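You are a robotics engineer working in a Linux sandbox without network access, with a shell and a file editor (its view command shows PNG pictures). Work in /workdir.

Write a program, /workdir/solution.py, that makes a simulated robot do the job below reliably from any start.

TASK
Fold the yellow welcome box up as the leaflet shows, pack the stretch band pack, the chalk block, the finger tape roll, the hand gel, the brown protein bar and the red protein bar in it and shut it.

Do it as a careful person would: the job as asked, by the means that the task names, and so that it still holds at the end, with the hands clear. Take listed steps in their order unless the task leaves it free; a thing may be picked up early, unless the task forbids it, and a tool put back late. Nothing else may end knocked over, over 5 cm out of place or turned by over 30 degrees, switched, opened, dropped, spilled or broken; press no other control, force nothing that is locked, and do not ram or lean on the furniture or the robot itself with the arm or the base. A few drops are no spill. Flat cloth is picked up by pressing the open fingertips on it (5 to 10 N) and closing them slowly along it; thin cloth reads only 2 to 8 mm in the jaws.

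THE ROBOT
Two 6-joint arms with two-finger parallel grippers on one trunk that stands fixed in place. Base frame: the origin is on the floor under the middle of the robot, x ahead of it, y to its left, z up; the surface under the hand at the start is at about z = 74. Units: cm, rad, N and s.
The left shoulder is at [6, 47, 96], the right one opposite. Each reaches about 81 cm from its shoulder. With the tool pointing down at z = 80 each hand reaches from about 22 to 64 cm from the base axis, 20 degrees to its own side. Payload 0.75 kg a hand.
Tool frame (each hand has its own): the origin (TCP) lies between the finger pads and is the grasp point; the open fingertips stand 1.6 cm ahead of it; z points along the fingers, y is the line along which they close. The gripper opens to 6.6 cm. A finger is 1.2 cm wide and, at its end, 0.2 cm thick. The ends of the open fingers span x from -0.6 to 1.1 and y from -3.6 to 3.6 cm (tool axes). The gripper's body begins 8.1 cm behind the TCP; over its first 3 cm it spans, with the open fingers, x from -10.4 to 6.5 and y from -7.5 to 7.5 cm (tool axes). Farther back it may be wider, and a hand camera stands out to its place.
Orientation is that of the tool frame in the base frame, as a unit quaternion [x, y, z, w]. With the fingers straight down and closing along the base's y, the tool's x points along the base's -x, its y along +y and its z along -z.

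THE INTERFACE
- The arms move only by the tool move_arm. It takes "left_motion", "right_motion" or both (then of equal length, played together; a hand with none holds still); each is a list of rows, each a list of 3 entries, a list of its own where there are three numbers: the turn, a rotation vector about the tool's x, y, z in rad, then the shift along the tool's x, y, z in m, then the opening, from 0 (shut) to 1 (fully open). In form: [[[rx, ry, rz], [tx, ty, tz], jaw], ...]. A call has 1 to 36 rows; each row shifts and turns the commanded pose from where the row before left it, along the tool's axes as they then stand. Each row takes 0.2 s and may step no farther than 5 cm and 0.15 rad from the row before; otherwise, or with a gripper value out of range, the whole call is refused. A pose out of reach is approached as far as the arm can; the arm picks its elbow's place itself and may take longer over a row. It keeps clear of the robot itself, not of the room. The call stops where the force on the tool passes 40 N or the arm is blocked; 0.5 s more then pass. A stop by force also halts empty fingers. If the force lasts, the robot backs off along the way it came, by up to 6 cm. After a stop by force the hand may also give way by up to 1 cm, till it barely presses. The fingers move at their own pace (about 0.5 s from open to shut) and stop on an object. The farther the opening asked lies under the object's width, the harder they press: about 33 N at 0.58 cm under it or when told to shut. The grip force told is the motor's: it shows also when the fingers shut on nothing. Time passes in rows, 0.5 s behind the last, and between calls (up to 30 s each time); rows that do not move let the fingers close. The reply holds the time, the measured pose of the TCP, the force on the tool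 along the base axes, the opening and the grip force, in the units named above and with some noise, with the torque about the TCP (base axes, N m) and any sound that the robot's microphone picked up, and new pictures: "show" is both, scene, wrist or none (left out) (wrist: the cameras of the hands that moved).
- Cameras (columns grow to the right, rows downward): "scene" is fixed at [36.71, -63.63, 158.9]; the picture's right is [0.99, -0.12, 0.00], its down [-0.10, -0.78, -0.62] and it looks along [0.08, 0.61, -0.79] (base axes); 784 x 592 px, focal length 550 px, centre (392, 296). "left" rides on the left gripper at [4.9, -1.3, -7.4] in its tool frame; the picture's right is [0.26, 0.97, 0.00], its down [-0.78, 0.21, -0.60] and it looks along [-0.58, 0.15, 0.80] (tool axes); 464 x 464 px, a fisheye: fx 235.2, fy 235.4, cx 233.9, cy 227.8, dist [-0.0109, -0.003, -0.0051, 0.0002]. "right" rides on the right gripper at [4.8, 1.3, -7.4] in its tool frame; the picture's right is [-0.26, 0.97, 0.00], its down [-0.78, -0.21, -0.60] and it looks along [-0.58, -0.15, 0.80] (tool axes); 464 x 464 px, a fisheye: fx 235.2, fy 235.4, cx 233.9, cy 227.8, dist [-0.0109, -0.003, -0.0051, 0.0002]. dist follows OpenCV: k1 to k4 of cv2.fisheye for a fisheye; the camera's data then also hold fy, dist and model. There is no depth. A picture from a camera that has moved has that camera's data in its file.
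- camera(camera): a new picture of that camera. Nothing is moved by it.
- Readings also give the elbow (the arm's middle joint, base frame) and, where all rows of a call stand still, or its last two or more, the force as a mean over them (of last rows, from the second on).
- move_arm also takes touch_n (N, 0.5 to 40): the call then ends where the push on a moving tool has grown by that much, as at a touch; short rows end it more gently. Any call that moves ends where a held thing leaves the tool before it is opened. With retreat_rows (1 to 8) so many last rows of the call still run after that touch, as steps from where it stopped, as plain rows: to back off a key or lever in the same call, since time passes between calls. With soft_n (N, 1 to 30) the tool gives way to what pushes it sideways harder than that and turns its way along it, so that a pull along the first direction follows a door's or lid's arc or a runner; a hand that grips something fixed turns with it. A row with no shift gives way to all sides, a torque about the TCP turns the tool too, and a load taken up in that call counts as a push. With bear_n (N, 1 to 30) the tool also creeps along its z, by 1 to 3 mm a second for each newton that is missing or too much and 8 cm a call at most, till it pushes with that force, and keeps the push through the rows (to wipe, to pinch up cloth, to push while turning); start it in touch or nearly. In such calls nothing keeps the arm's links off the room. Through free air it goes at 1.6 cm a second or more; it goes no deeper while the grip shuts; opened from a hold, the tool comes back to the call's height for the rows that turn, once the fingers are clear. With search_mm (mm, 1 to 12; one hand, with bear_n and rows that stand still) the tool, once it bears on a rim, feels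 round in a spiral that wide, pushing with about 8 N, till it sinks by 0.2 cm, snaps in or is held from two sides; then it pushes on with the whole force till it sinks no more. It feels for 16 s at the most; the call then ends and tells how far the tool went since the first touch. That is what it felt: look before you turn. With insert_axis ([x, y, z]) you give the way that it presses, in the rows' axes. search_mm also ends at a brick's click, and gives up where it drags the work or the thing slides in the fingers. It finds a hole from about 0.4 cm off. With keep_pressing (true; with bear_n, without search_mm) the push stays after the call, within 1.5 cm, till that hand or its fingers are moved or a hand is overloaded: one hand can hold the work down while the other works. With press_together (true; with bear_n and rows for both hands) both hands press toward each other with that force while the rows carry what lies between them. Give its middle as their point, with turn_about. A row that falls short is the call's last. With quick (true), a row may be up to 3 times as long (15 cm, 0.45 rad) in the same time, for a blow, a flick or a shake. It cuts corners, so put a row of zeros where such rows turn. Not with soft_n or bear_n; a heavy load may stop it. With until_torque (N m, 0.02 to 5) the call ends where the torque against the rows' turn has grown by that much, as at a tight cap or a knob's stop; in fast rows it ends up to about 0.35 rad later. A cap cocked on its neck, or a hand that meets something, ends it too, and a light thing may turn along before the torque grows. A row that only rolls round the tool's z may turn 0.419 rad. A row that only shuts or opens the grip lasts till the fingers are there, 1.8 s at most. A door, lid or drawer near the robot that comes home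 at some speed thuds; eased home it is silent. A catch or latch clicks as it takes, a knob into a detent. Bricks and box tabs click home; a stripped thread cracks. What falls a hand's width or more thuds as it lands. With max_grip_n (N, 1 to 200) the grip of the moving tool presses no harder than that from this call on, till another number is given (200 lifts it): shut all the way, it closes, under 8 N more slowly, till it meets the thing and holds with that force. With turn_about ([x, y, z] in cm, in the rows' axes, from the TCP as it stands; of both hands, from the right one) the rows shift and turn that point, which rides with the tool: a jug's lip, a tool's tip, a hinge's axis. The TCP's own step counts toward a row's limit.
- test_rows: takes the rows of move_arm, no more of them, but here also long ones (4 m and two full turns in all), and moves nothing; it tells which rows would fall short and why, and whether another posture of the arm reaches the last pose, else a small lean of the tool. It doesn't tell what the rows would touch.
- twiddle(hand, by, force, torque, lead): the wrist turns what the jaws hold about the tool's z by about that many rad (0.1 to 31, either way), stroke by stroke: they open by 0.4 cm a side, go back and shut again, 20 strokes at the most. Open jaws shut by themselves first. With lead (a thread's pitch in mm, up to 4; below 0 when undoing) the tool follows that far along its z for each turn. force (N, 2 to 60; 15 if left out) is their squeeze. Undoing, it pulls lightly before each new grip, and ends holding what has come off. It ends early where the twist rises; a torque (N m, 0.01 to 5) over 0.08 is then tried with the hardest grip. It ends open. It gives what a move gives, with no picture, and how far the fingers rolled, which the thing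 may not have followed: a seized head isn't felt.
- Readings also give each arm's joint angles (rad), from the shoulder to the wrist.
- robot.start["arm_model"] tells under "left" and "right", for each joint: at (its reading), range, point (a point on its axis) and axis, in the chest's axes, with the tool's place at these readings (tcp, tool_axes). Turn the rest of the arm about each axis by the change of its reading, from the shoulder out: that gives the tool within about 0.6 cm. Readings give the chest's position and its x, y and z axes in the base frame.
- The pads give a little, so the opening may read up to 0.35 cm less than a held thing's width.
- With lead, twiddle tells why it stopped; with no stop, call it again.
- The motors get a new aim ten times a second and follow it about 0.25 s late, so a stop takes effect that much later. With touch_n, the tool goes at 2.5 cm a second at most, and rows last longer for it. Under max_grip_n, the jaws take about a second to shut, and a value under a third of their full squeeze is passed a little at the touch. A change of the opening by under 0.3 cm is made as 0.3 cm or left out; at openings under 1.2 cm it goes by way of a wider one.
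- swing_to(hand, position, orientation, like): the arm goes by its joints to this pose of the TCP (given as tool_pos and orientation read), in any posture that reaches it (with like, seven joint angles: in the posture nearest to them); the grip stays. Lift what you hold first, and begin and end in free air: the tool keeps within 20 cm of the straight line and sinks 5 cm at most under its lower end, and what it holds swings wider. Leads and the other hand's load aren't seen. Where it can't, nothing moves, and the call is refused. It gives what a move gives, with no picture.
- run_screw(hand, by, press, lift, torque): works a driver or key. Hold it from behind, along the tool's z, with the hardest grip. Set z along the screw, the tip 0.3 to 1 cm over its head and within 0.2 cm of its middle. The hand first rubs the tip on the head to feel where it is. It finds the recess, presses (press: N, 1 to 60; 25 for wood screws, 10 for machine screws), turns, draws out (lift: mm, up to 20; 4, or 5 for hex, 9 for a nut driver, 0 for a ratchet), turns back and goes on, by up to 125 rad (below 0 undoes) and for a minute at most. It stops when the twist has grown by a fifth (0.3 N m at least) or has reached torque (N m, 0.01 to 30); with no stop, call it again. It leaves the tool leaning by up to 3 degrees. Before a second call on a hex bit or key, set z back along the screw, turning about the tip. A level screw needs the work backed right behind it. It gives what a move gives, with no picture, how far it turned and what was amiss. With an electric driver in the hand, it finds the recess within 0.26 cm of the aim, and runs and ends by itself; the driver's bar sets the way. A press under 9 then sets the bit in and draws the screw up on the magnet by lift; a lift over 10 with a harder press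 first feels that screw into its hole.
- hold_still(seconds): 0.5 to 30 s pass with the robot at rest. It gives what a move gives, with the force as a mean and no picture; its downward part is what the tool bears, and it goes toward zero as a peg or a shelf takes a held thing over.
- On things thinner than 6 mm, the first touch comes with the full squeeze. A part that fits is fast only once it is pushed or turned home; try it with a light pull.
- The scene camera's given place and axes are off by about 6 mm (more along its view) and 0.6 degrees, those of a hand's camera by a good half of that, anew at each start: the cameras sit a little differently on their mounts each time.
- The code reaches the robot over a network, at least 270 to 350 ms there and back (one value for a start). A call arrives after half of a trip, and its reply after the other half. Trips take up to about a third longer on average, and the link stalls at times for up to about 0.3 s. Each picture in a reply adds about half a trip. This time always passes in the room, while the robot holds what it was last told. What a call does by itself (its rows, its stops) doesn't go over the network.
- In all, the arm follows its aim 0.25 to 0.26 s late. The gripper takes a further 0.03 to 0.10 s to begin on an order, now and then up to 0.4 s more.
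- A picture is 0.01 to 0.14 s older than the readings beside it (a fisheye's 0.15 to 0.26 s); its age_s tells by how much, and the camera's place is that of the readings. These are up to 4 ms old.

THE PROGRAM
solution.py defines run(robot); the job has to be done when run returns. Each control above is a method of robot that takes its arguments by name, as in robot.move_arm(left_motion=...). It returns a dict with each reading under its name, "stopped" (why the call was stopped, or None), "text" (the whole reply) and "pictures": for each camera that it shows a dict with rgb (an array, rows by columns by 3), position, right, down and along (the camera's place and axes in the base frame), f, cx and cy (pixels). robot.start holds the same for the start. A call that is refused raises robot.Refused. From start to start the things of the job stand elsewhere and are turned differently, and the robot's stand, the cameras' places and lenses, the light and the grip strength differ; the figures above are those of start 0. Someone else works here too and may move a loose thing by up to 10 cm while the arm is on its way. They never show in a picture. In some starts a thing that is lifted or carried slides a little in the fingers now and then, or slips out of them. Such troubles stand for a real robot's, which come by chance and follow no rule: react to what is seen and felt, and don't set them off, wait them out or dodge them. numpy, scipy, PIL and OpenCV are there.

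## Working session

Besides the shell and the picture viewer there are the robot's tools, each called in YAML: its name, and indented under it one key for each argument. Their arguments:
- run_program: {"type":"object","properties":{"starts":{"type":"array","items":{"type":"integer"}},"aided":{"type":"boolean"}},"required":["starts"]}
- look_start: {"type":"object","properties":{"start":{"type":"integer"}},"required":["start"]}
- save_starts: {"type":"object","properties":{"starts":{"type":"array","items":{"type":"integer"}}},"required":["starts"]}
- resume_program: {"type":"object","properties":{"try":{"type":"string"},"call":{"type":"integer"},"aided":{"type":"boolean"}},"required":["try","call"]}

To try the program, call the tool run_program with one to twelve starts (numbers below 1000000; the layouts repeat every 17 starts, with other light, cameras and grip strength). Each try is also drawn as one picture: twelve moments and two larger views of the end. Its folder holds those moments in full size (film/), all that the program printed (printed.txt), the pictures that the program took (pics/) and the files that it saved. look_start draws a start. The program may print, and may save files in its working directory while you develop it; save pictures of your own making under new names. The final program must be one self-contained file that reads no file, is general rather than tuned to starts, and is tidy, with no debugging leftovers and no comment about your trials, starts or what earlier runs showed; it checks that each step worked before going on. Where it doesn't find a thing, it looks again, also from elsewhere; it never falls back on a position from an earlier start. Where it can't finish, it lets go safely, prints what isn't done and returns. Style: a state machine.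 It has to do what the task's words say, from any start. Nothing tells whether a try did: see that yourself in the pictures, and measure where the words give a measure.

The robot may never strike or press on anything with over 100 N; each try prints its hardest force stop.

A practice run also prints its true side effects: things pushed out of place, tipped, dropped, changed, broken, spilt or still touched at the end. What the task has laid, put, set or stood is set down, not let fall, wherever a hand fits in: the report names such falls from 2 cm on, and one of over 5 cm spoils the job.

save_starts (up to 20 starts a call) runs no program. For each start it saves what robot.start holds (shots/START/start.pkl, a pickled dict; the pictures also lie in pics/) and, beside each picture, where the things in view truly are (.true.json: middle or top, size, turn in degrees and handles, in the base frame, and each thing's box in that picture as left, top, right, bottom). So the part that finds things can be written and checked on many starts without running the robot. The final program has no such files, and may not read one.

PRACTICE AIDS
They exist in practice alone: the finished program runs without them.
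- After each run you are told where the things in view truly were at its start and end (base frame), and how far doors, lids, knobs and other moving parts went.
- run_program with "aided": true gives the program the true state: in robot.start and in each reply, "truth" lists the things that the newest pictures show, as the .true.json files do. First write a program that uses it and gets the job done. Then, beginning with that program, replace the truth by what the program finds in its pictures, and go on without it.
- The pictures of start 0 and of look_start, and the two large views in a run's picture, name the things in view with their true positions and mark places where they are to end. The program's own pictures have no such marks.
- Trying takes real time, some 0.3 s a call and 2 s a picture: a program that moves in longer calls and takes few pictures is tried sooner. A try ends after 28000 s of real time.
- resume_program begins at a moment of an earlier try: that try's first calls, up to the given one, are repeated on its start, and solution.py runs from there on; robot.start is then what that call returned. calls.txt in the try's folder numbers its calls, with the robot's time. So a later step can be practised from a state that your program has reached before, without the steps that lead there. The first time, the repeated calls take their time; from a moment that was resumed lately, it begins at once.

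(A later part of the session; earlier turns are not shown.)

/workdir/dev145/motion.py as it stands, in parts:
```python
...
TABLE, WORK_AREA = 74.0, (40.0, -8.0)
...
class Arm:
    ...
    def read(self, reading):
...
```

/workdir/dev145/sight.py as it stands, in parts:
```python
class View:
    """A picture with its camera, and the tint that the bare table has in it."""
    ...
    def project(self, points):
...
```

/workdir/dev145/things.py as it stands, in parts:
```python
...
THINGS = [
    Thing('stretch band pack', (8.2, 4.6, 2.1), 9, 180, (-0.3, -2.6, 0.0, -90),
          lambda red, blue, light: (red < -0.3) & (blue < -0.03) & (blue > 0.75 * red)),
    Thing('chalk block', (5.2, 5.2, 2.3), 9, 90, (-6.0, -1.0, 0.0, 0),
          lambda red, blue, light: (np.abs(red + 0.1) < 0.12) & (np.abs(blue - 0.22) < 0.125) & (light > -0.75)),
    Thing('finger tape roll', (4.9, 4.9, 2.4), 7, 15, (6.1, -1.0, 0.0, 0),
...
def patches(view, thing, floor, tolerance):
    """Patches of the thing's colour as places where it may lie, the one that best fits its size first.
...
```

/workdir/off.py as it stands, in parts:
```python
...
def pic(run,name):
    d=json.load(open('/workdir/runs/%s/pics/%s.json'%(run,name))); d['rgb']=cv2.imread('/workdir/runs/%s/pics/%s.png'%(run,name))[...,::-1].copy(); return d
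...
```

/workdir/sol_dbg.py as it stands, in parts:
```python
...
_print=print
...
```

View /workdir/v/a.png

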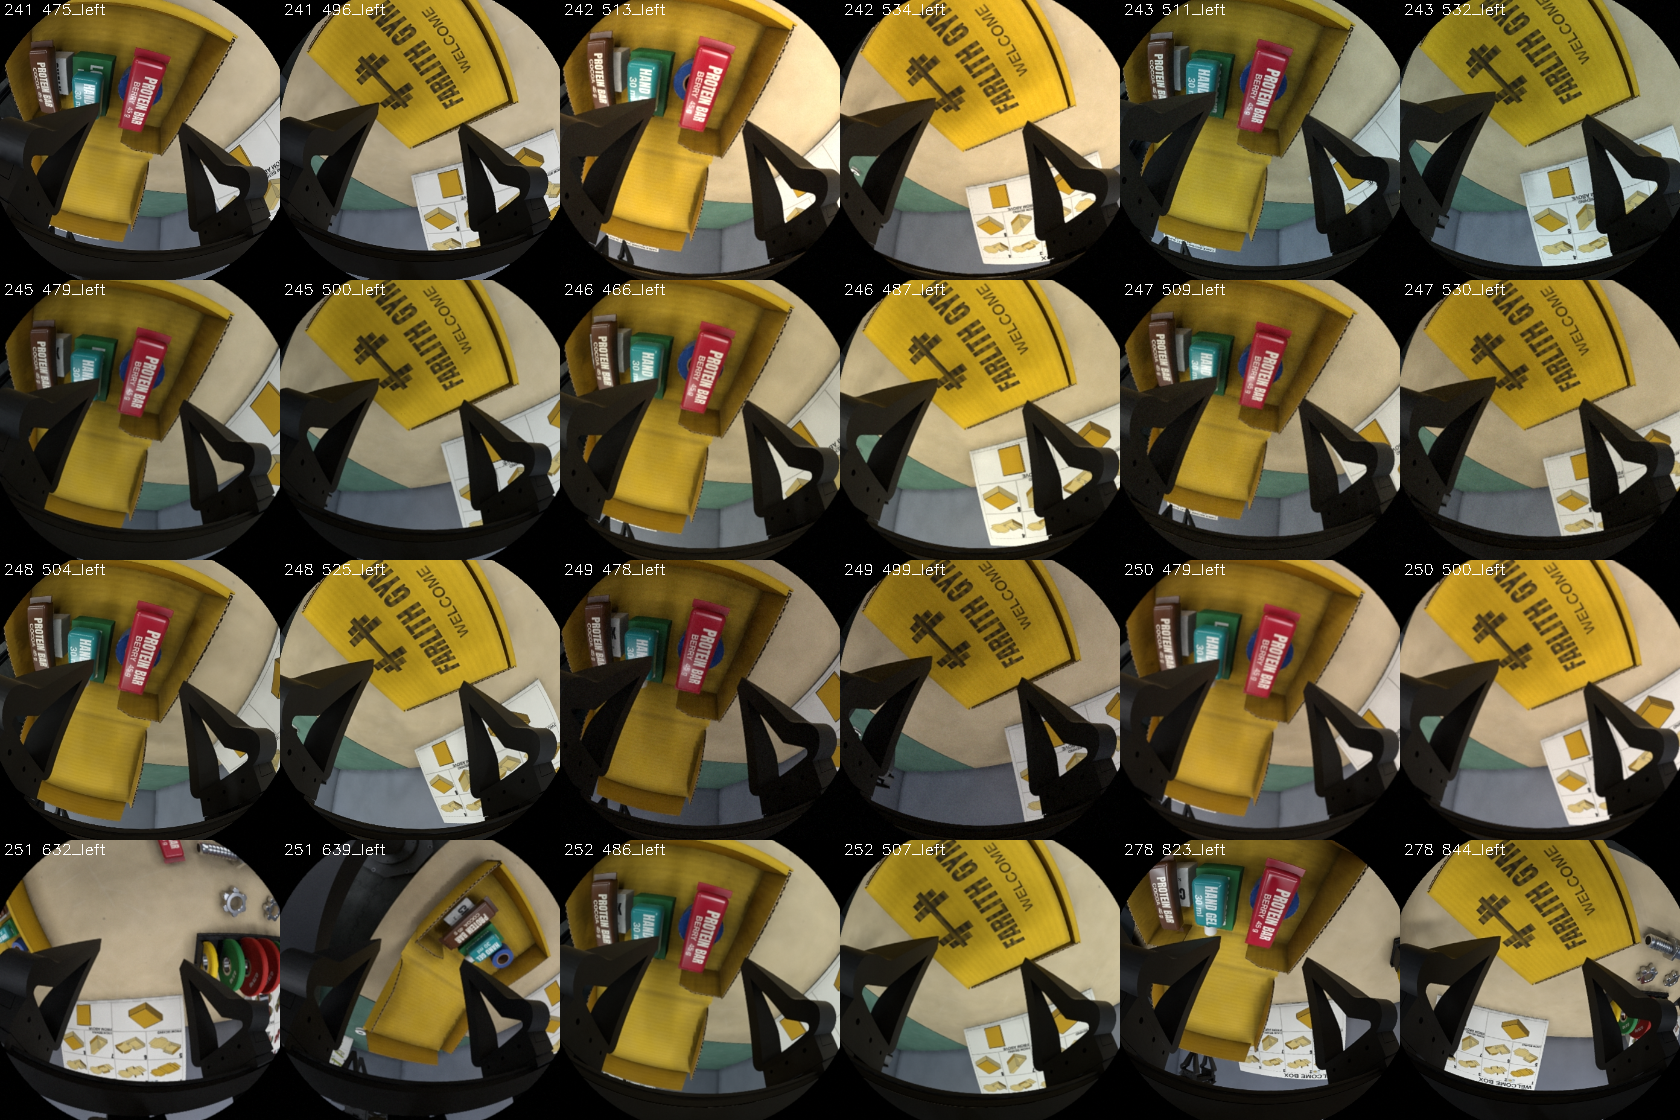

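```bash
cd /workdir && cat dev/packer.py && ls runs/145_start251/pics/*.png | tail -75 | xargs -n1 basename | tr '\n' ' ' && cat m3.py && cat t15.py && cat off.py
```

```text
LOOKOUTS = ((-6, 25), (9, 25), (0, 2), (-10, 12), (15, 12), (0, 33), (19, 24), (16, 0), (-14, 0))


class Packer(Folder):
    """Finding the things, and carrying them into the box."""

    def __init__(self, robot):
        super().__init__(robot)
        self.overviews, self.first_places, self.last_held, self.waiting = {}, {}, {}, {}
        self.packed = []
        self.set_down = None

    def seen_again(self, view, thing, lying, misfit):
        return next((seen for seen in patches(view, thing, lying.p[2], misfit) if apart(seen.p, lying.p) < 2.0), None)

    def supports(self, point):
        """The heights at which a thing may lie flat at this place, the lowest first."""
        u, v, _ = self.box.own(point)
        return [TABLE] if abs(u) > 10.6 or abs(v) > 8.6 else [TABLE + CARD, TABLE + CARD + LAYER]

    def lookouts(self):
        """Where to look for a thing, in the box's axes: before the box, around and in it, and on the way to the strips."""
        yield from LOOKOUTS
        for strip, part in product(self.bench.strips, (0.6, 1.1)):
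            yield tuple(self.box.own(strip.first)[:2] * part)

    def overview(self, spot):
        if spot not in self.overviews:
            self.overviews[spot] = self.view_down(self.nearer(self.box(*spot)), self.box(*spot), 17)
        return self.overviews[spot]

    def seek(self, thing):
        """Look for a thing, first where it was left; closer pictures must agree.

        One that has been handled may have fallen askew, and then looks less like itself."""
        handled = thing in self.last_held
        left_at = self.last_held[thing] if handled else self.waiting.get(thing)
        spots = [] if left_at is None else [tuple(self.box.own(left_at)[:2])]
        for spot in (*spots, *self.lookouts()):
            close = handled and spot in spots
            with suppress(OutOfReach):
                for rough in patches(self.overview(spot), thing, TABLE + handled, 4.5 if close else 2.0 + handled)[:2]:
                    if close and apart(rough.p, left_at) > 14:
                        continue
                    lying, views = (self.range_on if handled else self.look_closer)(self.nearer(rough.p), thing, rough)
                    if lying:
                        return lying, [*views, *self.overviews.values()]
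        raise Setback(f'the {thing.name} is not to be seen')

    def view_over(self, arm, point):
        return self.view_down(arm, point * [1, 1, 0] + UP * TABLE - level(point - arm.kin.shoulder) * 4, 15)

    def look_closer(self, arm, thing, rough):
        for aside in (0, 4, -4):
            view = self.view_over(arm, rough.p + self.box.R[:, 1] * aside)
            lying = self.seen_again(view, thing, rough, 1.2)
            if lying:
                return lying, [view]
        return None, []

    def range_on(self, arm, thing, rough):
        """Where a thing lies and how high; at the place it was first taken from, nothing props it up."""
        in_box = len(self.supports(rough.p)) > 1
        middle = rough.p - self.box.R[:, 1] * np.clip(self.box.own(rough.p)[1], 0, 4) * in_box
        inward = level(arm.kin.shoulder - middle)
        views = [self.view_over(arm, middle + np.cross(UP, inward) * aside + inward * back)
                 for aside, back in ((-5, 0), (-5, 3.5), (5, 3.5), (5, 0))]
        lying = triangulate((views[:2], views[2:]), thing, rough)
        if lying is None:
            return None, views
        slack = 1.0 if in_box else 2.5 if apart(lying.p, self.first_places[thing].p) < 2.0 else 1.3
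        for floor in self.supports(lying.p):
            if lying.p[2] < floor + slack and (lying.p[2] > floor - 0.7 or floor < TABLE + 1):
                return lying._replace(p=np.r_[lying.p[:2], floor]), views
        return lying, views

    def room_beside(self, box, lying, thing):
        """How wide the gap is between a box and a thing outside it, and the way from the thing to the box."""
        middle = box.own(lying.p)
        way = box.R @ np.r_[middle[:2].clip([-10.8, -8.8], [10.8, 8.8]) - middle[:2], 0]
        half = np.abs(unit(way) @ spin(UP, lying.heading))[:2] @ thing.size[:2] / 2
        return np.linalg.norm(way) - half, unit(way)

    def make_room(self, thing, lying):
        """Slide the box away from a thing that lies too close to it, or back if it is far from its place."""
        home = flat_box(*self.bench.packing_place, self.box.folds)
        goal = self.box if self.lies_near(self.bench.packing_place, 6.5) else home
        gap, way = self.room_beside(goal, lying, thing)
        if self.supports(lying.p) == [TABLE] and gap < 3.2:
            aside = goal.p + way * (4.5 - gap) - home.p
            goal = flat_box(*(home.p + unit(aside) * min(np.linalg.norm(aside), 5.5))[:2], goal.yaw, goal.folds)
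        if apart(goal.p, self.box.p) < 1.2:
            return False
        self.haul(goal)
        self.overviews.clear()
        return True

    def free_spot(self, thing, lying, strip):
        """The first place on a strip where the table is bare and no other thing waits."""
        _, first, last, heading = strip
        R, size = spin(UP, heading), np.array(thing.size)
        outline = (size * list(product((-0.5, 0, 0.5), (-0.6, 0.6), [0]))) @ R.T
        room = Room([self.overview(tuple(self.box.own(first + (last - first) / 5)[:2].round()))], self.box, thing, lying)
        for way in np.arange(size[0] / 2, apart(first, last) - size[0] / 2, 0.25):
            spot = first + unit(last - first) * way
            taken = any((np.abs((p - spot) @ R) < (size + other.size) / 2 + 2.1).all() for other, p in self.waiting.items())
            if not taken and room.clearance(room.low, np.array(list(filter(self.bench.bears, spot + outline)))).min() > 0:
                return Lying(spot, heading)
        raise OutOfReach('a strip is full')

    def put_aside(self, thing, lying, views):
        """Take a thing to the nearer arm's strip, or to the other if that one has no room or its arm no grasp."""
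        for strip in sorted(self.bench.strips, key=lambda strip: strip.arm != self.nearer(lying.p).name):
            arm = getattr(self, strip.arm)
            try:
                goal = self.free_spot(thing, lying, strip)
                grasp = self.choose_grasp(arm, thing, lying, views, goal)
            except OutOfReach:
                continue
            self.carry(arm, thing, lying, grasp, goal)
            seen, _ = self.look_closer(arm, thing, goal)
            if seen is None:
                raise Setback(f'the {thing.name} does not lie where it was put')
            self.first_places[thing], self.waiting[thing] = seen, seen.p
            del self.last_held[thing]
            return
        self.draw_nearer(thing, lying, views)
        raise Setback(f'the {thing.name} cannot be put aside from where it lay')

    def put_in(self, thing, lying, views):
        arm = self.nearer(lying.p)
        try:
            grasp = self.choose_grasp(arm, thing, lying, views)
        except OutOfReach:
            self.draw_nearer(thing, lying, views)
            raise
        self.carry(arm, thing, lying, grasp)
        if not self.is_packed(arm, thing):
            raise Setback(f'the {thing.name} does not lie at its place in the box')
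        self.packed.append(thing)

    def carry_poses(self, thing, lying, goal, turn, flip, lean, righting, play, shift):
        """The poses at which a thing is taken and let go: at a goal on the table, or else at its place in the box."""
        return [grasp_pose(lying, turn, lean, min(thing.size[1] + play, FULL_OPENING), shift),
                grasp_pose(goal or slot_in(self.box, thing), flip, lean - righting, thing.size[1] + 0.6, shift)]

    def choose_grasp(self, arm, thing, lying, views, goal=None):
        room, poses = Room(views, self.box, thing, lying), partial(self.carry_poses, thing, lying, goal)

        def dislike(turn, flip, lean, righting, play, shift):
            pick = poses(turn, flip, lean, righting, play, shift)[0]
            roll = 1 + level(pick.R[:, 0]) @ level(pick.p - arm.kin.shoulder)
            body = balls(arm, [pick])[0]
            fingers, hand = room.for_fingers(body[:FINGER_BALL_COUNT]), body[FINGER_BALL_COUNT:][:6]
            sunk = np.minimum(-room.for_hand(hand), TABLE + 9 - hand[:, 2] + hand[:, 3])
            lengthwise = abs(np.sin(np.radians(turn))) * (lying.misfit > 1.5)
            awkward = abs(lean - 10) / 40 + roll / 3 + (roll > 1.6) / 2 + flip / 360 + righting / 30
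            insecure = abs(shift) / 2.5 + 2 * lengthwise - play * 1.4
            cramped = max(*sunk, 0) / 2 - min(*fingers, 0.5) / 2 - min(*fingers[:2], 0) * 2
            return awkward + insecure + cramped
        shifts = np.array([0, -0.2, 0.2, -0.39, 0.39]) * thing.size[0] if thing.symmetry == 180 else [0]
        rightings = (0, 12, 22) if goal else (0,)
        options = product(range(0, 360, thing.symmetry), (0, 180), range(-30, 36, 5), rightings, (1.5, 0.8), shifts)
        return choose(dislike, candidates(arm, options, poses, self.box, leeway=self.leeway(lying)))

    def leeway(self, lying):
        """How far a hand has to go into the room kept for the leaflet, to get at a thing."""
        return max(0, -self.bench.elbow_room(np.r_[lying.p[:2], TABLE, 4][None]))

    def draw_nearer(self, thing, lying, views):
        """Slide a thing that lies too far off for a grasp toward the nearer shoulder, with a fingertip on its top."""
        arm = min(self.rig.arms, key=lambda arm: apart(lying.p, arm.kin.shoulder))
        if apart(lying.p, arm.kin.shoulder) < 52 or self.supports(lying.p) != [TABLE]:
            return
        room, inward = Room(views, self.box, thing, lying), level(arm.kin.shoulder - lying.p)
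        spot = lying.p + UP * thing.size[2] + inward * (thing.size[1] / 2 - 1.0)

        def poses(veer, length, lean):
            first, way = self.pressing(arm, spot, lean, 0), spin(UP, veer) @ inward
            return [first] + [touching(first.R, spot + way * length * t, force=(way * t / 2 - UP) * thing.squeeze)
                              for t in (0, 0.1, 1)]

        def dislike(veer, length, lean):
            swept = np.array([np.r_[lying.p + spin(UP, veer) @ inward * way, thing.size[1] / 2]
                              for way in np.linspace(3, length, 3)])
            return abs(veer) / 60 - length / 6 + lean / 100 - min(*room.for_fingers(swept), 0.3)
        options = product(range(-45, 46, 15), (3.5, 6, 8.5), range(10, 53, 3))
        way = poses(*choose(dislike, candidates(arm, options, poses, self.box, leeway=self.leeway(lying),
                                                shoulder_stop=SHOULDER_STOP_STRETCHED)))
        self.travel(arm, above(way[0], self.box))
        self.go(arm, raised(way[0], 1.0))
        self.rig.settle(arm)
        self.go(arm, *way, step=0.8)
        self.lift(arm)

    def carry(self, arm, thing, lying, grasp, goal=None):
        def poses():
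            return self.carry_poses(thing, lying, goal, *grasp)
        self.first_places.setdefault(thing, lying)
        self.travel(arm, above(poses()[0], self.box))
        seen = self.still_there(arm, thing, lying)
        if seen.misfit < lying.misfit * 2 + 1:
            twist = (seen.heading - lying.heading + thing.symmetry / 2) % thing.symmetry - thing.symmetry / 2
            lying = Lying(seen.p, lying.heading + twist * (thing.symmetry >= 90), lying.misfit)
        pick, put = poses()
        self.pick_up(arm, thing, lying, pick)
        if abs(arm.opening - thing.size[1]) > 0.6 or lying.p[2] not in self.supports(lying.p):
            self.lay_flat(arm, thing, min(lying.p[2] - self.supports(lying.p)[0], 2.5))
            raise Setback(f'the {thing.name} lay askew')
        self.travel(arm, above(put, self.box)._replace(jaw=0.0))
        view = self.view(arm)
        if abs(arm.opening - thing.size[1]) > 0.8:
            raise Setback(f'the {thing.name} has slipped out of the jaws')
        if goal is None:
            self.locate(view)
        put = poses()[1]
        self.set_down = (arm, thing, put._replace(p=put.p - self.slide(arm, view, thing, pick, lying)))
        self.put_down()

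    def still_there(self, arm, thing, lying):
        seen = self.seen_again(self.view(arm), thing, lying, max(lying.misfit * 2 + 3, 5.0 * (thing in self.last_held)))
        if seen is None:
            raise Setback(f'the {thing.name} has moved')
        return seen

    def pick_up(self, arm, thing, lying, pose):
        self.hover(arm, pose)
        self.still_there(arm, thing, lying)
        self.last_held.setdefault(thing, pose.p)
        for stage in (raised(pose, 0.7), pose):
            self.go(arm, stage, step=0.9)
            if arm.held_up > 0.65:
                raise Setback(f'a finger does not get down beside the {thing.name}')
        self.go(arm, Pose(jaw=0.0), rest=3, max_grip_n=thing.squeeze)
        self.set_down = (arm, thing, pose)
        if not thing.size[2] - 0.6 < arm.opening < thing.size[1] + 1.0:
            raise Setback(f'the jaws miss the {thing.name}')

    def lay_flat(self, arm, thing, hang):
        """Put a thing that hangs askew in the jaws back where it first lay; one that is held on edge is tipped over."""
        on_edge = arm.opening < thing.size[1] - 0.6

        def poses(turn, bank):
            R, p, jaw, _ = grasp_pose(self.first_places[thing], turn, 0, FULL_OPENING)
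            R = spin(R[:, 0], bank) @ R
            return [Pose(R, p + UP * (1.5 * on_edge + hang / 2) + level(R[:, 2]) * thing.size[1] / 2 * on_edge, jaw)]
        option = choose(lambda *option: (poses(*option)[0].R[:, 0] - poses(*option)[0].R[:, 2]) @ (U + V) / 2,
                        candidates(arm, product((0, 180), (-42, 42) if on_edge else (0,)), poses, self.box))
        pose = poses(*option)[0]._replace(jaw=0.0)
        self.go(arm, raised(above(Pose(*arm.aim, 0.0), self.box), hang))
        self.travel(arm, raised(above(pose, self.box), hang))
        self.set_down = (arm, thing, pose)
        self.put_down(FULL_OPENING)

    def slide(self, arm, view, thing, pick, lying):
        """How far a held thing has slid along the jaws."""
        held = arm.p + arm.R @ ((lying.p - pick.p) @ pick.R)
        along = level(arm.R[:, 0])
        for seen in patches(view, thing, held[2], 0.8)[:1]:
            if 0.8 < np.linalg.norm(seen.p - held) < 3:
                return along * ((seen.p - held) @ along)
        return np.zeros(3)

    def hover(self, arm, pose):
        self.go(arm, above(pose, self.box), above(pose, self.box, 0.4))
        self.rig.settle(arm)

    def put_down(self, play=0.7):
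        """Set what the jaws hold down at the place meant for it, and let go."""
        arm, thing, pose = self.set_down
        pose = pose._replace(jaw=0.0)
        if arm.opening > 1 and np.linalg.norm(arm.p - pose.p) > 1:
            if apart(arm.p, pose.p) > 4 or arm.lost:
                self.travel(arm, above(pose, self.box))
            self.hover(arm, pose)
            self.go(arm, pose, step=0.9)
        self.set_down, self.last_held[thing] = None, arm.p
        self.rig.go(arm, Pose(jaw=min(arm.opening + play, FULL_OPENING)), rest=1)
        self.rig.go(arm, above(Pose(*arm.aim), self.box), Pose(jaw=FULL_OPENING), step=2, max_grip_n=200)

    def is_packed(self, arm, thing):
        """Whether a thing lies at its place, and clear of where the lid's wings come down."""
        slot = slot_in(self.box, thing)
        for look in (partial(self.view, arm), partial(self.view_over, self.left, slot.p - self.box.R[:, 1] * 4)):
            for seen in patches(look(), thing, slot.p[2], 1.5):
                u, v, _ = (seen.p - slot.p) @ self.box.R
                if abs(u) < 1.3 and abs(v) < 1.8 and abs(thing.slot[0] + u) + thing.size[1] / 2 < 9.5:
                    return True
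        return False
431_left.png 438_left.png 441_left.png 443_left.png 445_left.png 449_left.png 461_left.png 463_left.png 465_left.png 467_left.png 469_left.png 472_left.png 474_left.png 478_left.png 483_left.png 490_left.png 492_left.png 494_left.png 496_left.png 500_left.png 506_left.png 513_left.png 515_left.png 517_left.png 520_left.png 525_left.png 531_left.png 533_left.png 536_left.png 538_left.png 540_left.png 542_left.png 544_left.png 546_left.png 548_left.png 552_left.png 554_left.png 556_left.png 558_left.png 560_left.png 562_left.png 564_left.png 567_left.png 569_left.png 571_left.png 575_left.png 577_left.png 579_left.png 581_left.png 583_left.png 585_left.png 587_left.png 589_left.png 591_left.png 593_left.png 597_left.png 600_left.png 602_left.png 604_left.png 606_left.png 608_left.png 610_left.png 612_left.png 614_left.png 616_left.png 620_left.png 622_left.png 624_left.png 626_left.png 628_left.png 630_left.png 632_left.png 635_left.png 637_left.png 639_left.png import sys, cv2, numpy as np
run=sys.argv[1]; names=sys.argv[2:]
ims=[]
for n in names:
    im=cv2.imread(f'runs/{run}/pics/{n}.png'); im=cv2.resize(im,(400,400))
    cv2.putText(im,n,(3,14),0,0.5,(255,255,255),1); ims.append(im)
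while len(ims)%4: ims.append(np.zeros_like(ims[0]))
cv2.imwrite('v/a.png',np.vstack([np.hstack(ims[i:i+4]) for i in range(0,len(ims),4)]))
exec(open('off.py').read())
lay=pickle.load(open('lay.pkl','rb'))
sq=job_at('141_start240','pack5').hands; co=job_at('139_start244','fetch_blank').hands; co.box=flat_box(*co.bench.packing_place,sq.box.folds)
d=pic('141_start240',sorted(f.split('/')[-1][:-4] for f in glob.glob('runs/141_start240/pics/*_left.png'))[5]); 
MT={'left':(np.array([4.9,-1.3,-7.4]),np.array([[0.26,0.97,0],[-0.78,0.21,-0.6],[-0.58,0.15,0.8]]).T),'right':(np.array([4.8,1.3,-7.4]),np.array([[-0.26,0.97,0],[-0.78,-0.21,-0.6],[-0.58,-0.15,0.8]]).T)}
def look(h,arm,point):
    P=[]; h.travel=lambda a,p:P.append(p); h.view=lambda a:None
    h.view_over(arm,point); v=View(d); v.eye=P[0].p+P[0].R@MT[arm.name][0]; v.R=P[0].R@MT[arm.name][1]; return v
def margin(v,p,r):
    a=np.linspace(0,6.28,16); q=v.project(p+np.c_[np.cos(a)*r,np.sin(a)*r,np.ones(16)*2])
    return int(min(q.min(),(464-q).min(),(245-np.linalg.norm(q-v.centre,axis=1)).min()))
for h,pts in ((sq,[(34,22),(34,34),(48,33),(62,33),(62,22),(66,28),(56,22),(48,16),(28,28),(41,3),(35,0),(47,0),(58,12)]),(co,[(68.1,33.4),(66.7,32),(60,25),(54,20),(39,-74),(34,-69),(29,-65),(64,-9.6),(58,0),(52,-18)])):
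    for x,y in pts:
        p=np.array([x,y,TABLE]); arm=h.nearer(p); inb=len(h.supports(p))>1; mid=p-h.box.R[:,1]*4*inb
        try: _print((x,y),arm.name,[margin(look(h,arm,mid+np.cross(UP,level(mid-arm.kin.shoulder))*s),p,5.2) for s in (5,-5)])
        except OutOfReach: _print((x,y),'OOR')
import sys,json,pickle,glob
src=''.join(open('/workdir/dev/%s.py'%n).read() for n in 'motion box sight plan things bench hands packer job dbg'.split())
exec(compile(src,'sol','exec'))
class R0:
    start={}; Refused=RuntimeError
def job_at(run,mark): return resume(R0,run,mark)
def pic(run,name):
    d=json.load(open('/workdir/runs/%s/pics/%s.json'%(run,name))); d['rgb']=cv2.imread('/workdir/runs/%s/pics/%s.png'%(run,name))[...,::-1].copy(); return d
MOUNT={}
def view_of(job,run,name,ref):
    side=name.split('_')[1]; arm=getattr(job,side); d=pic(run,name)
    if (ref,side) not in MOUNT:
        L=pickle.load(open('/workdir/runs/%s/log.pkl'%ref,'rb'))[0]; v=View(L['pictures'][side]); R=Rotation.from_quat(L[side+'_orientation']).as_matrix()
        MOUNT[ref,side]=(R.T@v.R,(v.eye-L[side+'_tool_pos'])@R)
    Rm,pm=MOUNT[ref,side]; v=View(d); R=v.R@Rm.T; p=v.eye-R@pm
    arm.told=(R,p); arm.q_now=arm.kin.solve(R,p)[0]+arm.offset; arm.R,arm.p=arm.kin.forward(arm.q_now)
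    return arm.view(d)
def flush(): sys.stdout.write(''.join(OUT)); OUT.clear()
def draw(view,box):
    im=np.ascontiguousarray(view.rgb[...,::-1]); im=cv2.resize(im,None,fx=1.3,fy=1.3)
    for name,(R,t) in box.frames.items():
        for q in view.project(EDGES[name][0]@R.T+t): cv2.circle(im,tuple(int(c) for c in q*1.3),1,(255,0,255) if name in ROLLED else (255,255,0),-1)
    return im
```

```bash
cd /workdir && cat dev/things.py && cat dev/job.py && tail -150 runs/145_start251/calls.txt | cut -c1-150 | head -5
```

```text
Thing = namedtuple('Thing', 'name size squeeze symmetry slot looks')
Lying = namedtuple('Lying', 'p heading misfit', defaults=(0.0,))
LAYER = 2.3
THINGS = [
    Thing('stretch band pack', (8.2, 4.6, 2.1), 9, 180, (-0.3, -2.6, 0.0, -90),
          lambda red, blue, light: (red < -0.3) & (blue < -0.03) & (blue > 0.75 * red)),
    Thing('chalk block', (5.2, 5.2, 2.3), 9, 90, (-6.0, -1.0, 0.0, 0),
          lambda red, blue, light: (np.abs(red + 0.1) < 0.12) & (np.abs(blue - 0.22) < 0.125) & (light > -0.75)),
    Thing('finger tape roll', (4.9, 4.9, 2.4), 7, 15, (6.1, -1.0, 0.0, 0),
          lambda red, blue, light: (red < -0.15) & (blue > 0.3 - 0.2 * red)),
    Thing('hand gel', (5.7, 3.3, 2.0), 7, 180, (-0.3, -2.2, LAYER, -90),
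          lambda red, blue, light: (red < -0.28) & (blue > 0.0) & (blue < 0.15 - 0.2 * red)),
    Thing('brown protein bar', (9.8, 3.1, 1.8), 4, 180, (-5.9, -1.2, LAYER, -90),
          lambda red, blue, light: (red > 0.11) & (red < 0.55) & (np.abs(blue + 0.08) < 0.25) & (light < -0.45)),
    Thing('red protein bar', (9.8, 3.1, 1.8), 4, 180, (5.7, -1.2, LAYER, -90),
          lambda red, blue, light: (red > 0.4) & (blue > 0.1))]


def patches(view, thing, floor, tolerance):
    """Patches of the thing's colour as places where it may lie, the one that best fits its size first.

    Print and glare may split the patch of a long thing, so neighbouring patches are also tried together."""
    mask = (thing.looks(*np.moveaxis(view.tint, -1, 0)) & (view.light > 18)).astype(np.uint8)
    mask = cv2.morphologyEx(mask, cv2.MORPH_OPEN, np.ones((3, 3), np.uint8))
    mask = cv2.morphologyEx(mask, cv2.MORPH_CLOSE, np.ones((5, 5), np.uint8))
    contours, _ = cv2.findContours(mask, cv2.RETR_EXTERNAL, cv2.CHAIN_APPROX_NONE)
    blobs = [blob for blob in contours if cv2.contourArea(blob) > 60]
    halves = [pair for pair in combinations(blobs, 2) if thing.symmetry == 180
              and sum(map(cv2.contourArea, pair)) > 0.4 * cv2.contourArea(cv2.convexHull(np.vstack(pair)))]
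    found = []
    for outline in blobs + [np.vstack(pair) for pair in halves]:
        rays = view.rays(outline[:, 0].astype(float))
        if rays[:, 2].max() > -0.35:
            continue
        shadows = [cv2.convexHull((view.eye + rays * (z - view.eye[2]) / rays[:, 2:])[:, :2].astype(np.float32))
                   for z in (floor, floor + thing.size[2])]
        area, footprint = cv2.intersectConvexConvex(*shadows)
        if area < 3:
            continue
        centre, sides, heading = cv2.minAreaRect(footprint)
        full = np.prod(sides) * (np.pi / 4 if thing.symmetry < 90 else 1)
        misfit = abs(max(sides) - thing.size[0]) / 2 + abs(min(sides) - thing.size[1]) + 3 * abs(area / full - 1)
        found.append(Lying(np.array([*centre, floor]), heading + 90 * (sides[1] > sides[0]), misfit))
    return sorted((lying for lying in found if lying.misfit < tolerance), key=lambda lying: lying.misfit)


def triangulate(sides, thing, rough):
    """The place and height, near a rough place, on which a picture from one side and one from the other agree best."""
    def sightings(views, floor):
        return [seen for view in views for seen in patches(view, thing, floor, 5.0) if apart(seen.p, rough.p) < 3.5]
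    pairs = [(a, b) for floor in TABLE + np.arange(-0.4, 5, 0.2)
             for a, b in product(*[sightings(views, floor) for views in sides]) if apart(a.p, b.p) < 1.0]
    if not pairs:
        return None
    a, b = min(pairs, key=lambda pair: apart(pair[0].p, pair[1].p) + (pair[0].misfit + pair[1].misfit) / 6)
    return min(a, b, key=lambda seen: seen.misfit)._replace(p=(a.p + b.p) / 2)


def cover(mask, view, thing, lying, rim):
    reach = np.array(thing.size) * [0.5, 0.5, 1] + [rim, 0.5, 0]
    corners = (np.array(list(product((-1, 1), (-1, 1), (0, 1)))) * reach) @ spin(UP, lying.heading).T + lying.p
    cv2.fillConvexPoly(mask, cv2.convexHull(view.project(corners).astype(np.int32)), 1)


class Room:
    """What some views show to be free around a thing that is to be picked up."""

    def __init__(self, views, box, thing, lying):
        self.views, self.floor, self.bare, self.low = views, lying.p[2], [], []
        for view in views:
            card = (view.card > 0.5) & (cv2.dilate(silhouette(view, box, PANELS), np.ones((15, 15), np.uint8)) > 0)
            mask = ((np.abs(view.tint[..., :2]).max(-1) < 0.13) & (view.tint[..., 2] > -0.8) | card).astype(np.uint8)
            cover(mask, view, thing, lying, 0.5)
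            self.bare.append(self.distances(mask, 5))
            for other in THINGS:
                for seen in patches(view, other, TABLE, 1.5):
                    cover(mask, view, other, seen, 1.7)
            self.low.append(self.distances(mask, 9))

    @staticmethod
    def distances(mask, speck):
        mask = cv2.morphologyEx(mask, cv2.MORPH_CLOSE, np.ones((speck, speck), np.uint8))
        return cv2.distanceTransform(mask, cv2.DIST_L2, 3) - cv2.distanceTransform(1 - mask, cv2.DIST_L2, 3)

    def clearance(self, maps, points):
        def in_cm(view, distance):
            pixels, scale = view.project(points), np.linalg.norm(points - view.eye, axis=1) / view.focal[0]
            return np.where(view.shows(pixels), view.sample(distance, pixels[None])[0], -30) * scale
        return np.max(list(map(in_cm, self.views, maps)), 0)

    def under(self, body):
        return np.c_[body[:, :2], np.full(len(body), self.floor)]

    def for_fingers(self, body):
        """How much bare table or card there is around the place under each of some balls."""
        return self.clearance(self.bare, self.under(body)) - body[:, 3]

    def for_hand(self, body):
        """How far some balls are from anything that may be taller than the things to pack."""
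        return np.maximum(self.clearance(self.low, self.under(body)), self.clearance(self.low, body[:, :3])) - body[:, 3]


def slot_in(box, thing):
    u, v, z, heading = thing.slot
    return Lying(box(u, v, CARD + z), box.yaw + heading)


def grasp_pose(lying, turn, lean, jaw, shift=0.0):
    """The jaws across a thing, their tips just over what it lies on, leant and shifted along it."""
    ahead = spin(UP, lying.heading + turn) @ U
    R = tool_axes(leaning(ahead, lean), x=-ahead)
    return Pose(R, lying.p + ahead * shift + UP * 0.65 - R @ (FINGER_TIP.mean(0) * [1, 0, 1]), jaw)


TRIES, SETBACKS = 5, 25
EAR_SPLAY = -20.0


class Job:
    """The state machine: each state does one step, checks it, and gives the state that follows."""

    def __init__(self, robot):
        self.robot = robot
        self.hands = Packer(robot)
        self.left, self.right = self.hands.left, self.hands.right
        self.state = self.find_blank
        self.peaks = {'far side': 153, 'near side': 153, 'front': 100, 'tuck': 112, 'far wing': 155, 'near wing': 156}
        self.calibrated = self.locked = False
        self.unsure = None

    @property
    def folds(self):
        return self.hands.box.folds

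    def run(self):
        in_a_row = in_all = 0
        while self.state:
            try:
                if in_a_row:
                    self.recover()
                self.state, in_a_row = self.state(), 0
            except (Setback, self.robot.Refused, ValueError, cv2.error) as trouble:
                in_a_row, in_all = in_a_row + 1, in_all + 1
                print(f'{self.state.__name__}: {trouble}')
                if in_a_row >= TRIES or in_all == SETBACKS:
                    self.state = None if self.state == self.give_up else self.give_up
                    in_a_row = TRIES - 2

    def let_go(self):
        hands = self.hands
        if hands.set_down:
            hands.rig.go(hands.set_down[0], Pose(jaw=0.0), rest=3)
            hands.put_down()
        for arm in sorted(hands.rig.arms, key=lambda arm: arm is hands.holder):
            if arm.jaw < 1 and arm.opening > 0.1:
                hands.rig.go(arm, Pose(jaw=3.0), rest=2, max_grip_n=200)
            hands.lift(arm)

    def recover(self):
        """Get both hands clear and look afresh."""
        hands = self.hands
        self.let_go()
        hands.overviews.clear()
        hands.placed = None
        if self.calibrated and self.state != self.give_up:
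            hands.survey(*(self.unsure or (hands.nearer(hands.box(0, 6)), 0, 2)))

    def go_to_station(self, name):
        """Bring the card to the place for a fold; gives the arm that makes it."""
        arm, place = self.hands.bench.stations[name]
        self.hands.place(place)
        return getattr(self, arm)

    def find_blank(self):
        hands = self.hands
        hands.seek_blank()
        hands.take_bench(min(BENCHES, key=lambda bench: apart(bench.own(hands.box.p), Bench.MIDDLE)))
        return self.calibrate

    def calibrate(self):
        try:
            self.hands.calibrate()
        except Setback:
            self.hands.seek_blank()
            raise
        self.calibrated = True
        return self.clear_bench if self.hands.bench.strips else self.crease_sides

    def clear_bench(self):
        """Put the things out of the card's way, in the reverse order of packing."""
        hands = self.hands
        for thing in reversed(THINGS):
            if thing not in hands.waiting:
                hands.put_aside(thing, *hands.seek(thing))
                return self.clear_bench
        hands.overviews.clear()
        return self.fetch_blank

    def fetch_blank(self):
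        """The arms' errors change with their posture, so they are measured again where the folding is done."""
        self.go_to_station('far side')
        self.hands.calibrate()
        return self.crease_sides

    def crease(self, name, alongs, panel, wanted, seen_from, **how):
        """Fold a flap and see that it stays folded far enough; if not, the next try takes it farther."""
        arm = self.go_to_station(name)
        self.unsure = (arm, *seen_from, [name])
        self.hands.fold_flap(arm, name, alongs, panel, self.peaks[name], **how)
        self.hands.survey(*self.unsure)
        if self.folds[name] < wanted:
            self.peaks[name] += min((wanted + 3 - self.folds[name]) * 1.3, 8) * (self.folds[name] > wanted - 25)
            raise Setback(f'the {name} springs back too far')
        self.unsure = None

    def crease_sides(self):
        """A side stays up only if it goes far over, which turned-in ears would block; so the sides are creased first."""
        for name, u in (('far side', 4), ('near side', -4)):
            if self.folds[name] < 79:
                self.crease(name, [3, 5, 0], 'base', 79, (u, 0), press=6, dwell=10)
                self.hands.note_folds(dict.fromkeys(carried_by(name)[1:], EAR_SPLAY))
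                return self.crease_sides
        return self.turn_ears

    def turn_ears(self):
        for name in self.hands.bench.stations:
            if name.endswith(' ear') and self.folds[name] < 80:
                arm = self.go_to_station(name)
                self.unsure = (arm, 0, 0, [name])
                self.hands.turn_ear(arm, name, 150)
                self.hands.locate(self.hands.view(arm), [name])
                if self.folds[name] < 80:
                    raise Setback(f'the {name} is not turned in')
                self.unsure = None
                return self.turn_ears
        return self.raise_front

    def raise_front(self):
        self.crease('front', [0, 2, -2], 'base', 25, (0, 8), slant=20)
        return self.roll_front

    def roll_front(self):
        if self.folds['front'] < 25:
            return self.raise_front
        if self.folds['front'] < 80:
            shapes = [dict(self.folds), HALF_ROLLED]
            self.unsure = (self.left, 0, 6, ['front'], shapes)
            if not self.hands.lies_near(self.hands.bench.stations['rim'][1], 3.5):
                self.go_to_station('rim')
            self.hands.roll_front(self.left)
            shapes += [ROLLED_UP, SPRUNG_OPEN]
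            self.hands.survey(*self.unsure)
            if self.folds['front'] < 80:
                raise Setback('the front wall springs open again')
        return self.lock_front

    def lock_front(self):
        """The rim is pressed down; if both tabs have not clicked home by then, the wall is squeezed and pressed again."""
        hands = self.hands
        if self.folds['front'] < 80:
            return self.roll_front
        hands.note_folds(ROLLED_UP)
        hands.press_rim(self.left)
        if hands.rig.clicks < 2:
            hands.clamp_again(self.left)
            hands.press_rim(self.left)
        if hands.rig.clicks < 2:
            raise Setback('the front wall is not locked')
        self.locked, self.unsure = True, None
        return self.crease_lid_flaps

    def crease_lid_flaps(self):
        for name, alongs, wanted, seen_from, hold, dwell in (('tuck', [3, 5, 1], 55, (0, -26), 32, 3),
                                                             ('far wing', [-1.8, 0], 88, (3, -22), 28, 10),
                                                             ('near wing', [1.8, 0], 88, (-3, -22), 28, 10)):
            if self.folds[name] < wanted:
                self.crease(name, alongs, 'lid', wanted, seen_from, hold=hold, dwell=dwell)
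                return self.crease_lid_flaps
        return self.raise_back

    def raise_back(self):
        hands = self.hands
        if self.folds['back'] < 12:
            hands.place(hands.bench.packing_place)
        self.unsure = (self.left, 0, 0, ['back'])
        hands.raise_back(self.right)
        hands.park(self.right)
        hands.survey(*self.unsure)
        if self.folds['back'] < 25:
            raise Setback('the back wall does not stay up')
        self.unsure = None
        return self.pack

    def pack(self):
        hands = self.hands
        for thing in THINGS:
            if thing not in hands.packed:
                lying, views = hands.seek(thing)
                if hands.make_room(thing, lying):
                    lying, views = hands.seek(thing)
                hands.put_in(thing, lying, views)
                return self.pack
        return self.shut_lid

    def shut_lid(self):
        hands = self.hands
        self.unsure = (self.left, 0, 3, ['back', 'lid', 'back', 'lid'])
        if self.folds['lid'] < 5:
            hands.survey(self.left, 0, 2, ['back'])
        if self.folds['back'] + self.folds['lid'] < 160:
            hands.place(hands.bench.packing_place)
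            hands.tuck_lid_in(self.left, self.right)
        down = hands.press_lid(self.left)
        hands.rig.wait(5)
        hands.survey(*self.unsure)
        if not down or self.folds['back'] + self.folds['lid'] < 175:
            raise Setback('the lid does not stay shut')
        return self.finish

    def finish(self):
        self.hands.park_both()
        print('The box is folded, packed and shut.')

    def give_up(self):
        missing = [thing.name for thing in THINGS if thing not in self.hands.packed]
        print('Not done:', '; '.join(['the box is not folded up'] * (not self.locked)
                                     + [f'the {name} is not packed' for name in missing] + ['the lid is not shut']))
        self.hands.park_both()


def run(robot):
    Job(robot).run()
433 1015.3 s move_arm
434 1017.3 s move_arm
435 1018.3 s move_arm
436 1022.1 s move_arm
437 1023.1 s move_arm
```

```bash
cd /workdir && python3 m3.py 145_start251 531_left 533_left 536_left 538_left 540_left 542_left 544_left 546_left 548_left 552_left 554_left 556_left 558_left 560_left 562_left 564_left && cat > t20.py <<'E'
exec(open('off.py').read())
red=THINGS[5]
for f in sorted(glob.glob('runs/145_start251/pics/*_left.png')):
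    n=f.split('/')[-1][:-4]
    if int(n[:3])<500 or int(n[:3])>575: continue
    v=View(pic('145_start251',n))
    _print(n, v.eye.round(1), [(s.p[:2].round(1).tolist(), round(s.misfit,2)) for s in patches(v,red,TABLE,9)[:3]], v.project(np.array([[33.7,34.6,TABLE+1]])).round())
E
python3 t20.py; grep -n "def view_down" -A22 dev/hands.py; grep -n "class View" -A45 dev/sight.py
```

```text
500_left [51.6 22.1 85.6] [] [[460.   1.]]
506_left [39.7  4.7 90. ] [] [[296. -86.]]
513_left [40.1  4.6 90.1] [] [[292. -87.]]
515_left [26.8 27.5 95.4] [([31.9, 32.5], np.float64(1.13))] [[368.  99.]]
517_left [27.4 22.4 91.4] [([30.0, 32.5], np.float64(4.1))] [[330. 223.]]
520_left [27.8 22.5 86.5] [([31.4, 33.3], np.float64(3.13)), ([29.0, 32.5], np.float64(5.8))] [[342. 257.]]
525_left [34.2  3.2 90.8] [] [[338. -75.]]
531_left [34.5  3.5 90.8] [] [[335. -76.]]
533_left [48.5 24.  97.2] [] [[361. -65.]]
536_left [38.6  2.4 96.5] [] [[463.   4.]]
538_left [29.3 11.7 97.4] [] [[466.  29.]]
540_left [53.2 12.7 95.1] [] [[423. -31.]]
542_left [39.4 31.5 97.4] [([37.0, 32.5], np.float64(4.12))] [[305. -14.]]
544_left [57.2 23.5 95.8] [] [[362. -66.]]
546_left [48.2  6.1 95.2] [] [[453.  -6.]]
548_left [25.3  0.1 97.4] [] [[480.  23.]]
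552_left [39.   2.8 92.4] [] [[473.  15.]]
554_left [33.1 23.7 97.4] [([33.3, 31.7], np.float64(4.0))] [[387.  35.]]
556_left [48.2 23.6 97.4] [] [[363. -63.]]
558_left [38.7  2.3 96.4] [] [[463.   4.]]
560_left [29.2 11.5 97.4] [] [[467.  29.]]
562_left [53.2 12.5 95.2] [] [[423. -31.]]
564_left [39.2 31.2 97.4] [([36.9, 32.5], np.float64(4.2))] [[309. -12.]]
567_left [57.  23.3 95.8] [] [[364. -65.]]
569_left [45.7  8.1 96.3] [] [[437. -20.]]
571_left [25.3 -0.1 97.4] [] [[480.  23.]]
575_left [39.   2.7 92.4] [] [[474.  16.]]
125:    def view_down(self, arm, point, height=13):
126-        """A picture from over a point of the table."""
127-        away = level(point - arm.kin.shoulder)
128-
129-        def poses(lean, back):
130-            return [Pose(tool_axes(leaning(away, lean), x=-away), point + UP * height + away * (4 - back), FULL_OPENING)]
131-        options = product(range(10, 31, 5), range(0, 17, 4))
132-        option = choose(lambda lean, back: lean / 100 + back / 10, candidates(arm, options, poses, self.box))
133-        self.travel(arm, poses(*option)[0])
134-        return self.view(arm)
135-
136-    def locate(self, view, folds=(), shapes=({},)):
137-        """Bring the box's place and these folds up to date from a picture; tells how far the box has moved.
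138-
139-        Where the box may have one of several shapes, the one that fits best is taken."""
140-        def fitted(box):
141-            slack = {name: 4 for name, angle in box.folds.items() if abs(angle) > 3}
142-            if 3 < box.folds['front'] < 80:
143-                slack.update(front=10, inner=15)
144-            bent, agreement, _ = fit_outline(view, box, slack=slack | dict.fromkeys(folds, 25))
145-            for name in folds:
146-                box = box.folded({name: measure_fold(view, bent.folded({name: box.folds[name]}), name)})
147-                bent = bent.folded({name: box.folds[name]})
3:class View:
4-    """A picture with its camera, and the tint that the bare table has in it."""
5-
6-    def __init__(self, picture, table=(0, 0, 0)):
7-        self.rgb, self.table = np.asarray(picture['rgb']), table
8-        self.eye = np.array(picture['position'], float)
9-        self.R = Rotation.from_matrix(np.stack([picture[k] for k in ('right', 'down', 'along')], 1)).as_matrix()
10-        self.focal = np.array([picture['f'], picture.get('fy', picture['f'])])
11-        self.centre = np.array([picture['cx'], picture['cy']])
12-        self.lens = picture['dist'] if picture.get('model') == 'fisheye' else None
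13-        self.smooth = cv2.GaussianBlur(self.rgb.astype(np.float32), (0, 0), 0.8)
14-        self.light = self.smooth[..., :2].mean(-1)
15-
16-    @cached_property
17-    def tint(self):
18-        """How much redder, bluer and lighter than the table each pixel is, as logarithms."""
19-        r, g, b = np.moveaxis(np.log(self.smooth + 4), -1, 0)
20-        return np.stack([r - g, b - g, g], -1) - np.float32(self.table)
21-
22-    @cached_property
23-    def card(self):
24-        """+1 where a pixel shows card, -1 where it shows something else, 0 where it is too dark to tell."""
25-        r, g, b = np.moveaxis(self.smooth, -1, 0) + 1
26-        yellow = np.clip((0.52 - b / self.light.clip(1)) / 0.1, -1, 1)
27-        yellow = np.minimum(yellow, np.clip((0.19 - np.abs(g / r - 0.8)) / 0.05, -1, 1))
28-        return (yellow * np.clip((self.light - 45) / 25, 0, 1)).astype(np.float32)
29-
30-    def bend(self, angle):
31-        return angle * (1 + sum(k * angle ** (2 * n + 2) for n, k in enumerate(self.lens)))
32-
33-    def project(self, points):
34-        d = (points - self.eye) @ self.R
35-        r = np.maximum(np.linalg.norm(d[..., :2], axis=-1), 1e-9)
36-        if self.lens is None:
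37-            scale = 1 / np.maximum(d[..., 2], 1e-3)
38-        else:
39-            scale = self.bend(np.minimum(np.arctan2(r, d[..., 2]), 1.5)) / r
40-        return self.centre + self.focal * d[..., :2] * scale[..., None]
41-
42-    def rays(self, pixels):
43-        xy = (pixels - self.centre) / self.focal
44-        r = np.maximum(np.linalg.norm(xy, axis=-1), 1e-9)
45-        angle = np.arctan(r) if self.lens is None else np.minimum(r, 1.4)
46-        for _ in range(0 if self.lens is None else 5):
47-            angle = np.minimum(angle + r - self.bend(angle), 1.5)
48-        return np.concatenate([xy * (np.sin(angle) / r)[..., None], np.cos(angle)[..., None]], -1) @ self.R.T
```

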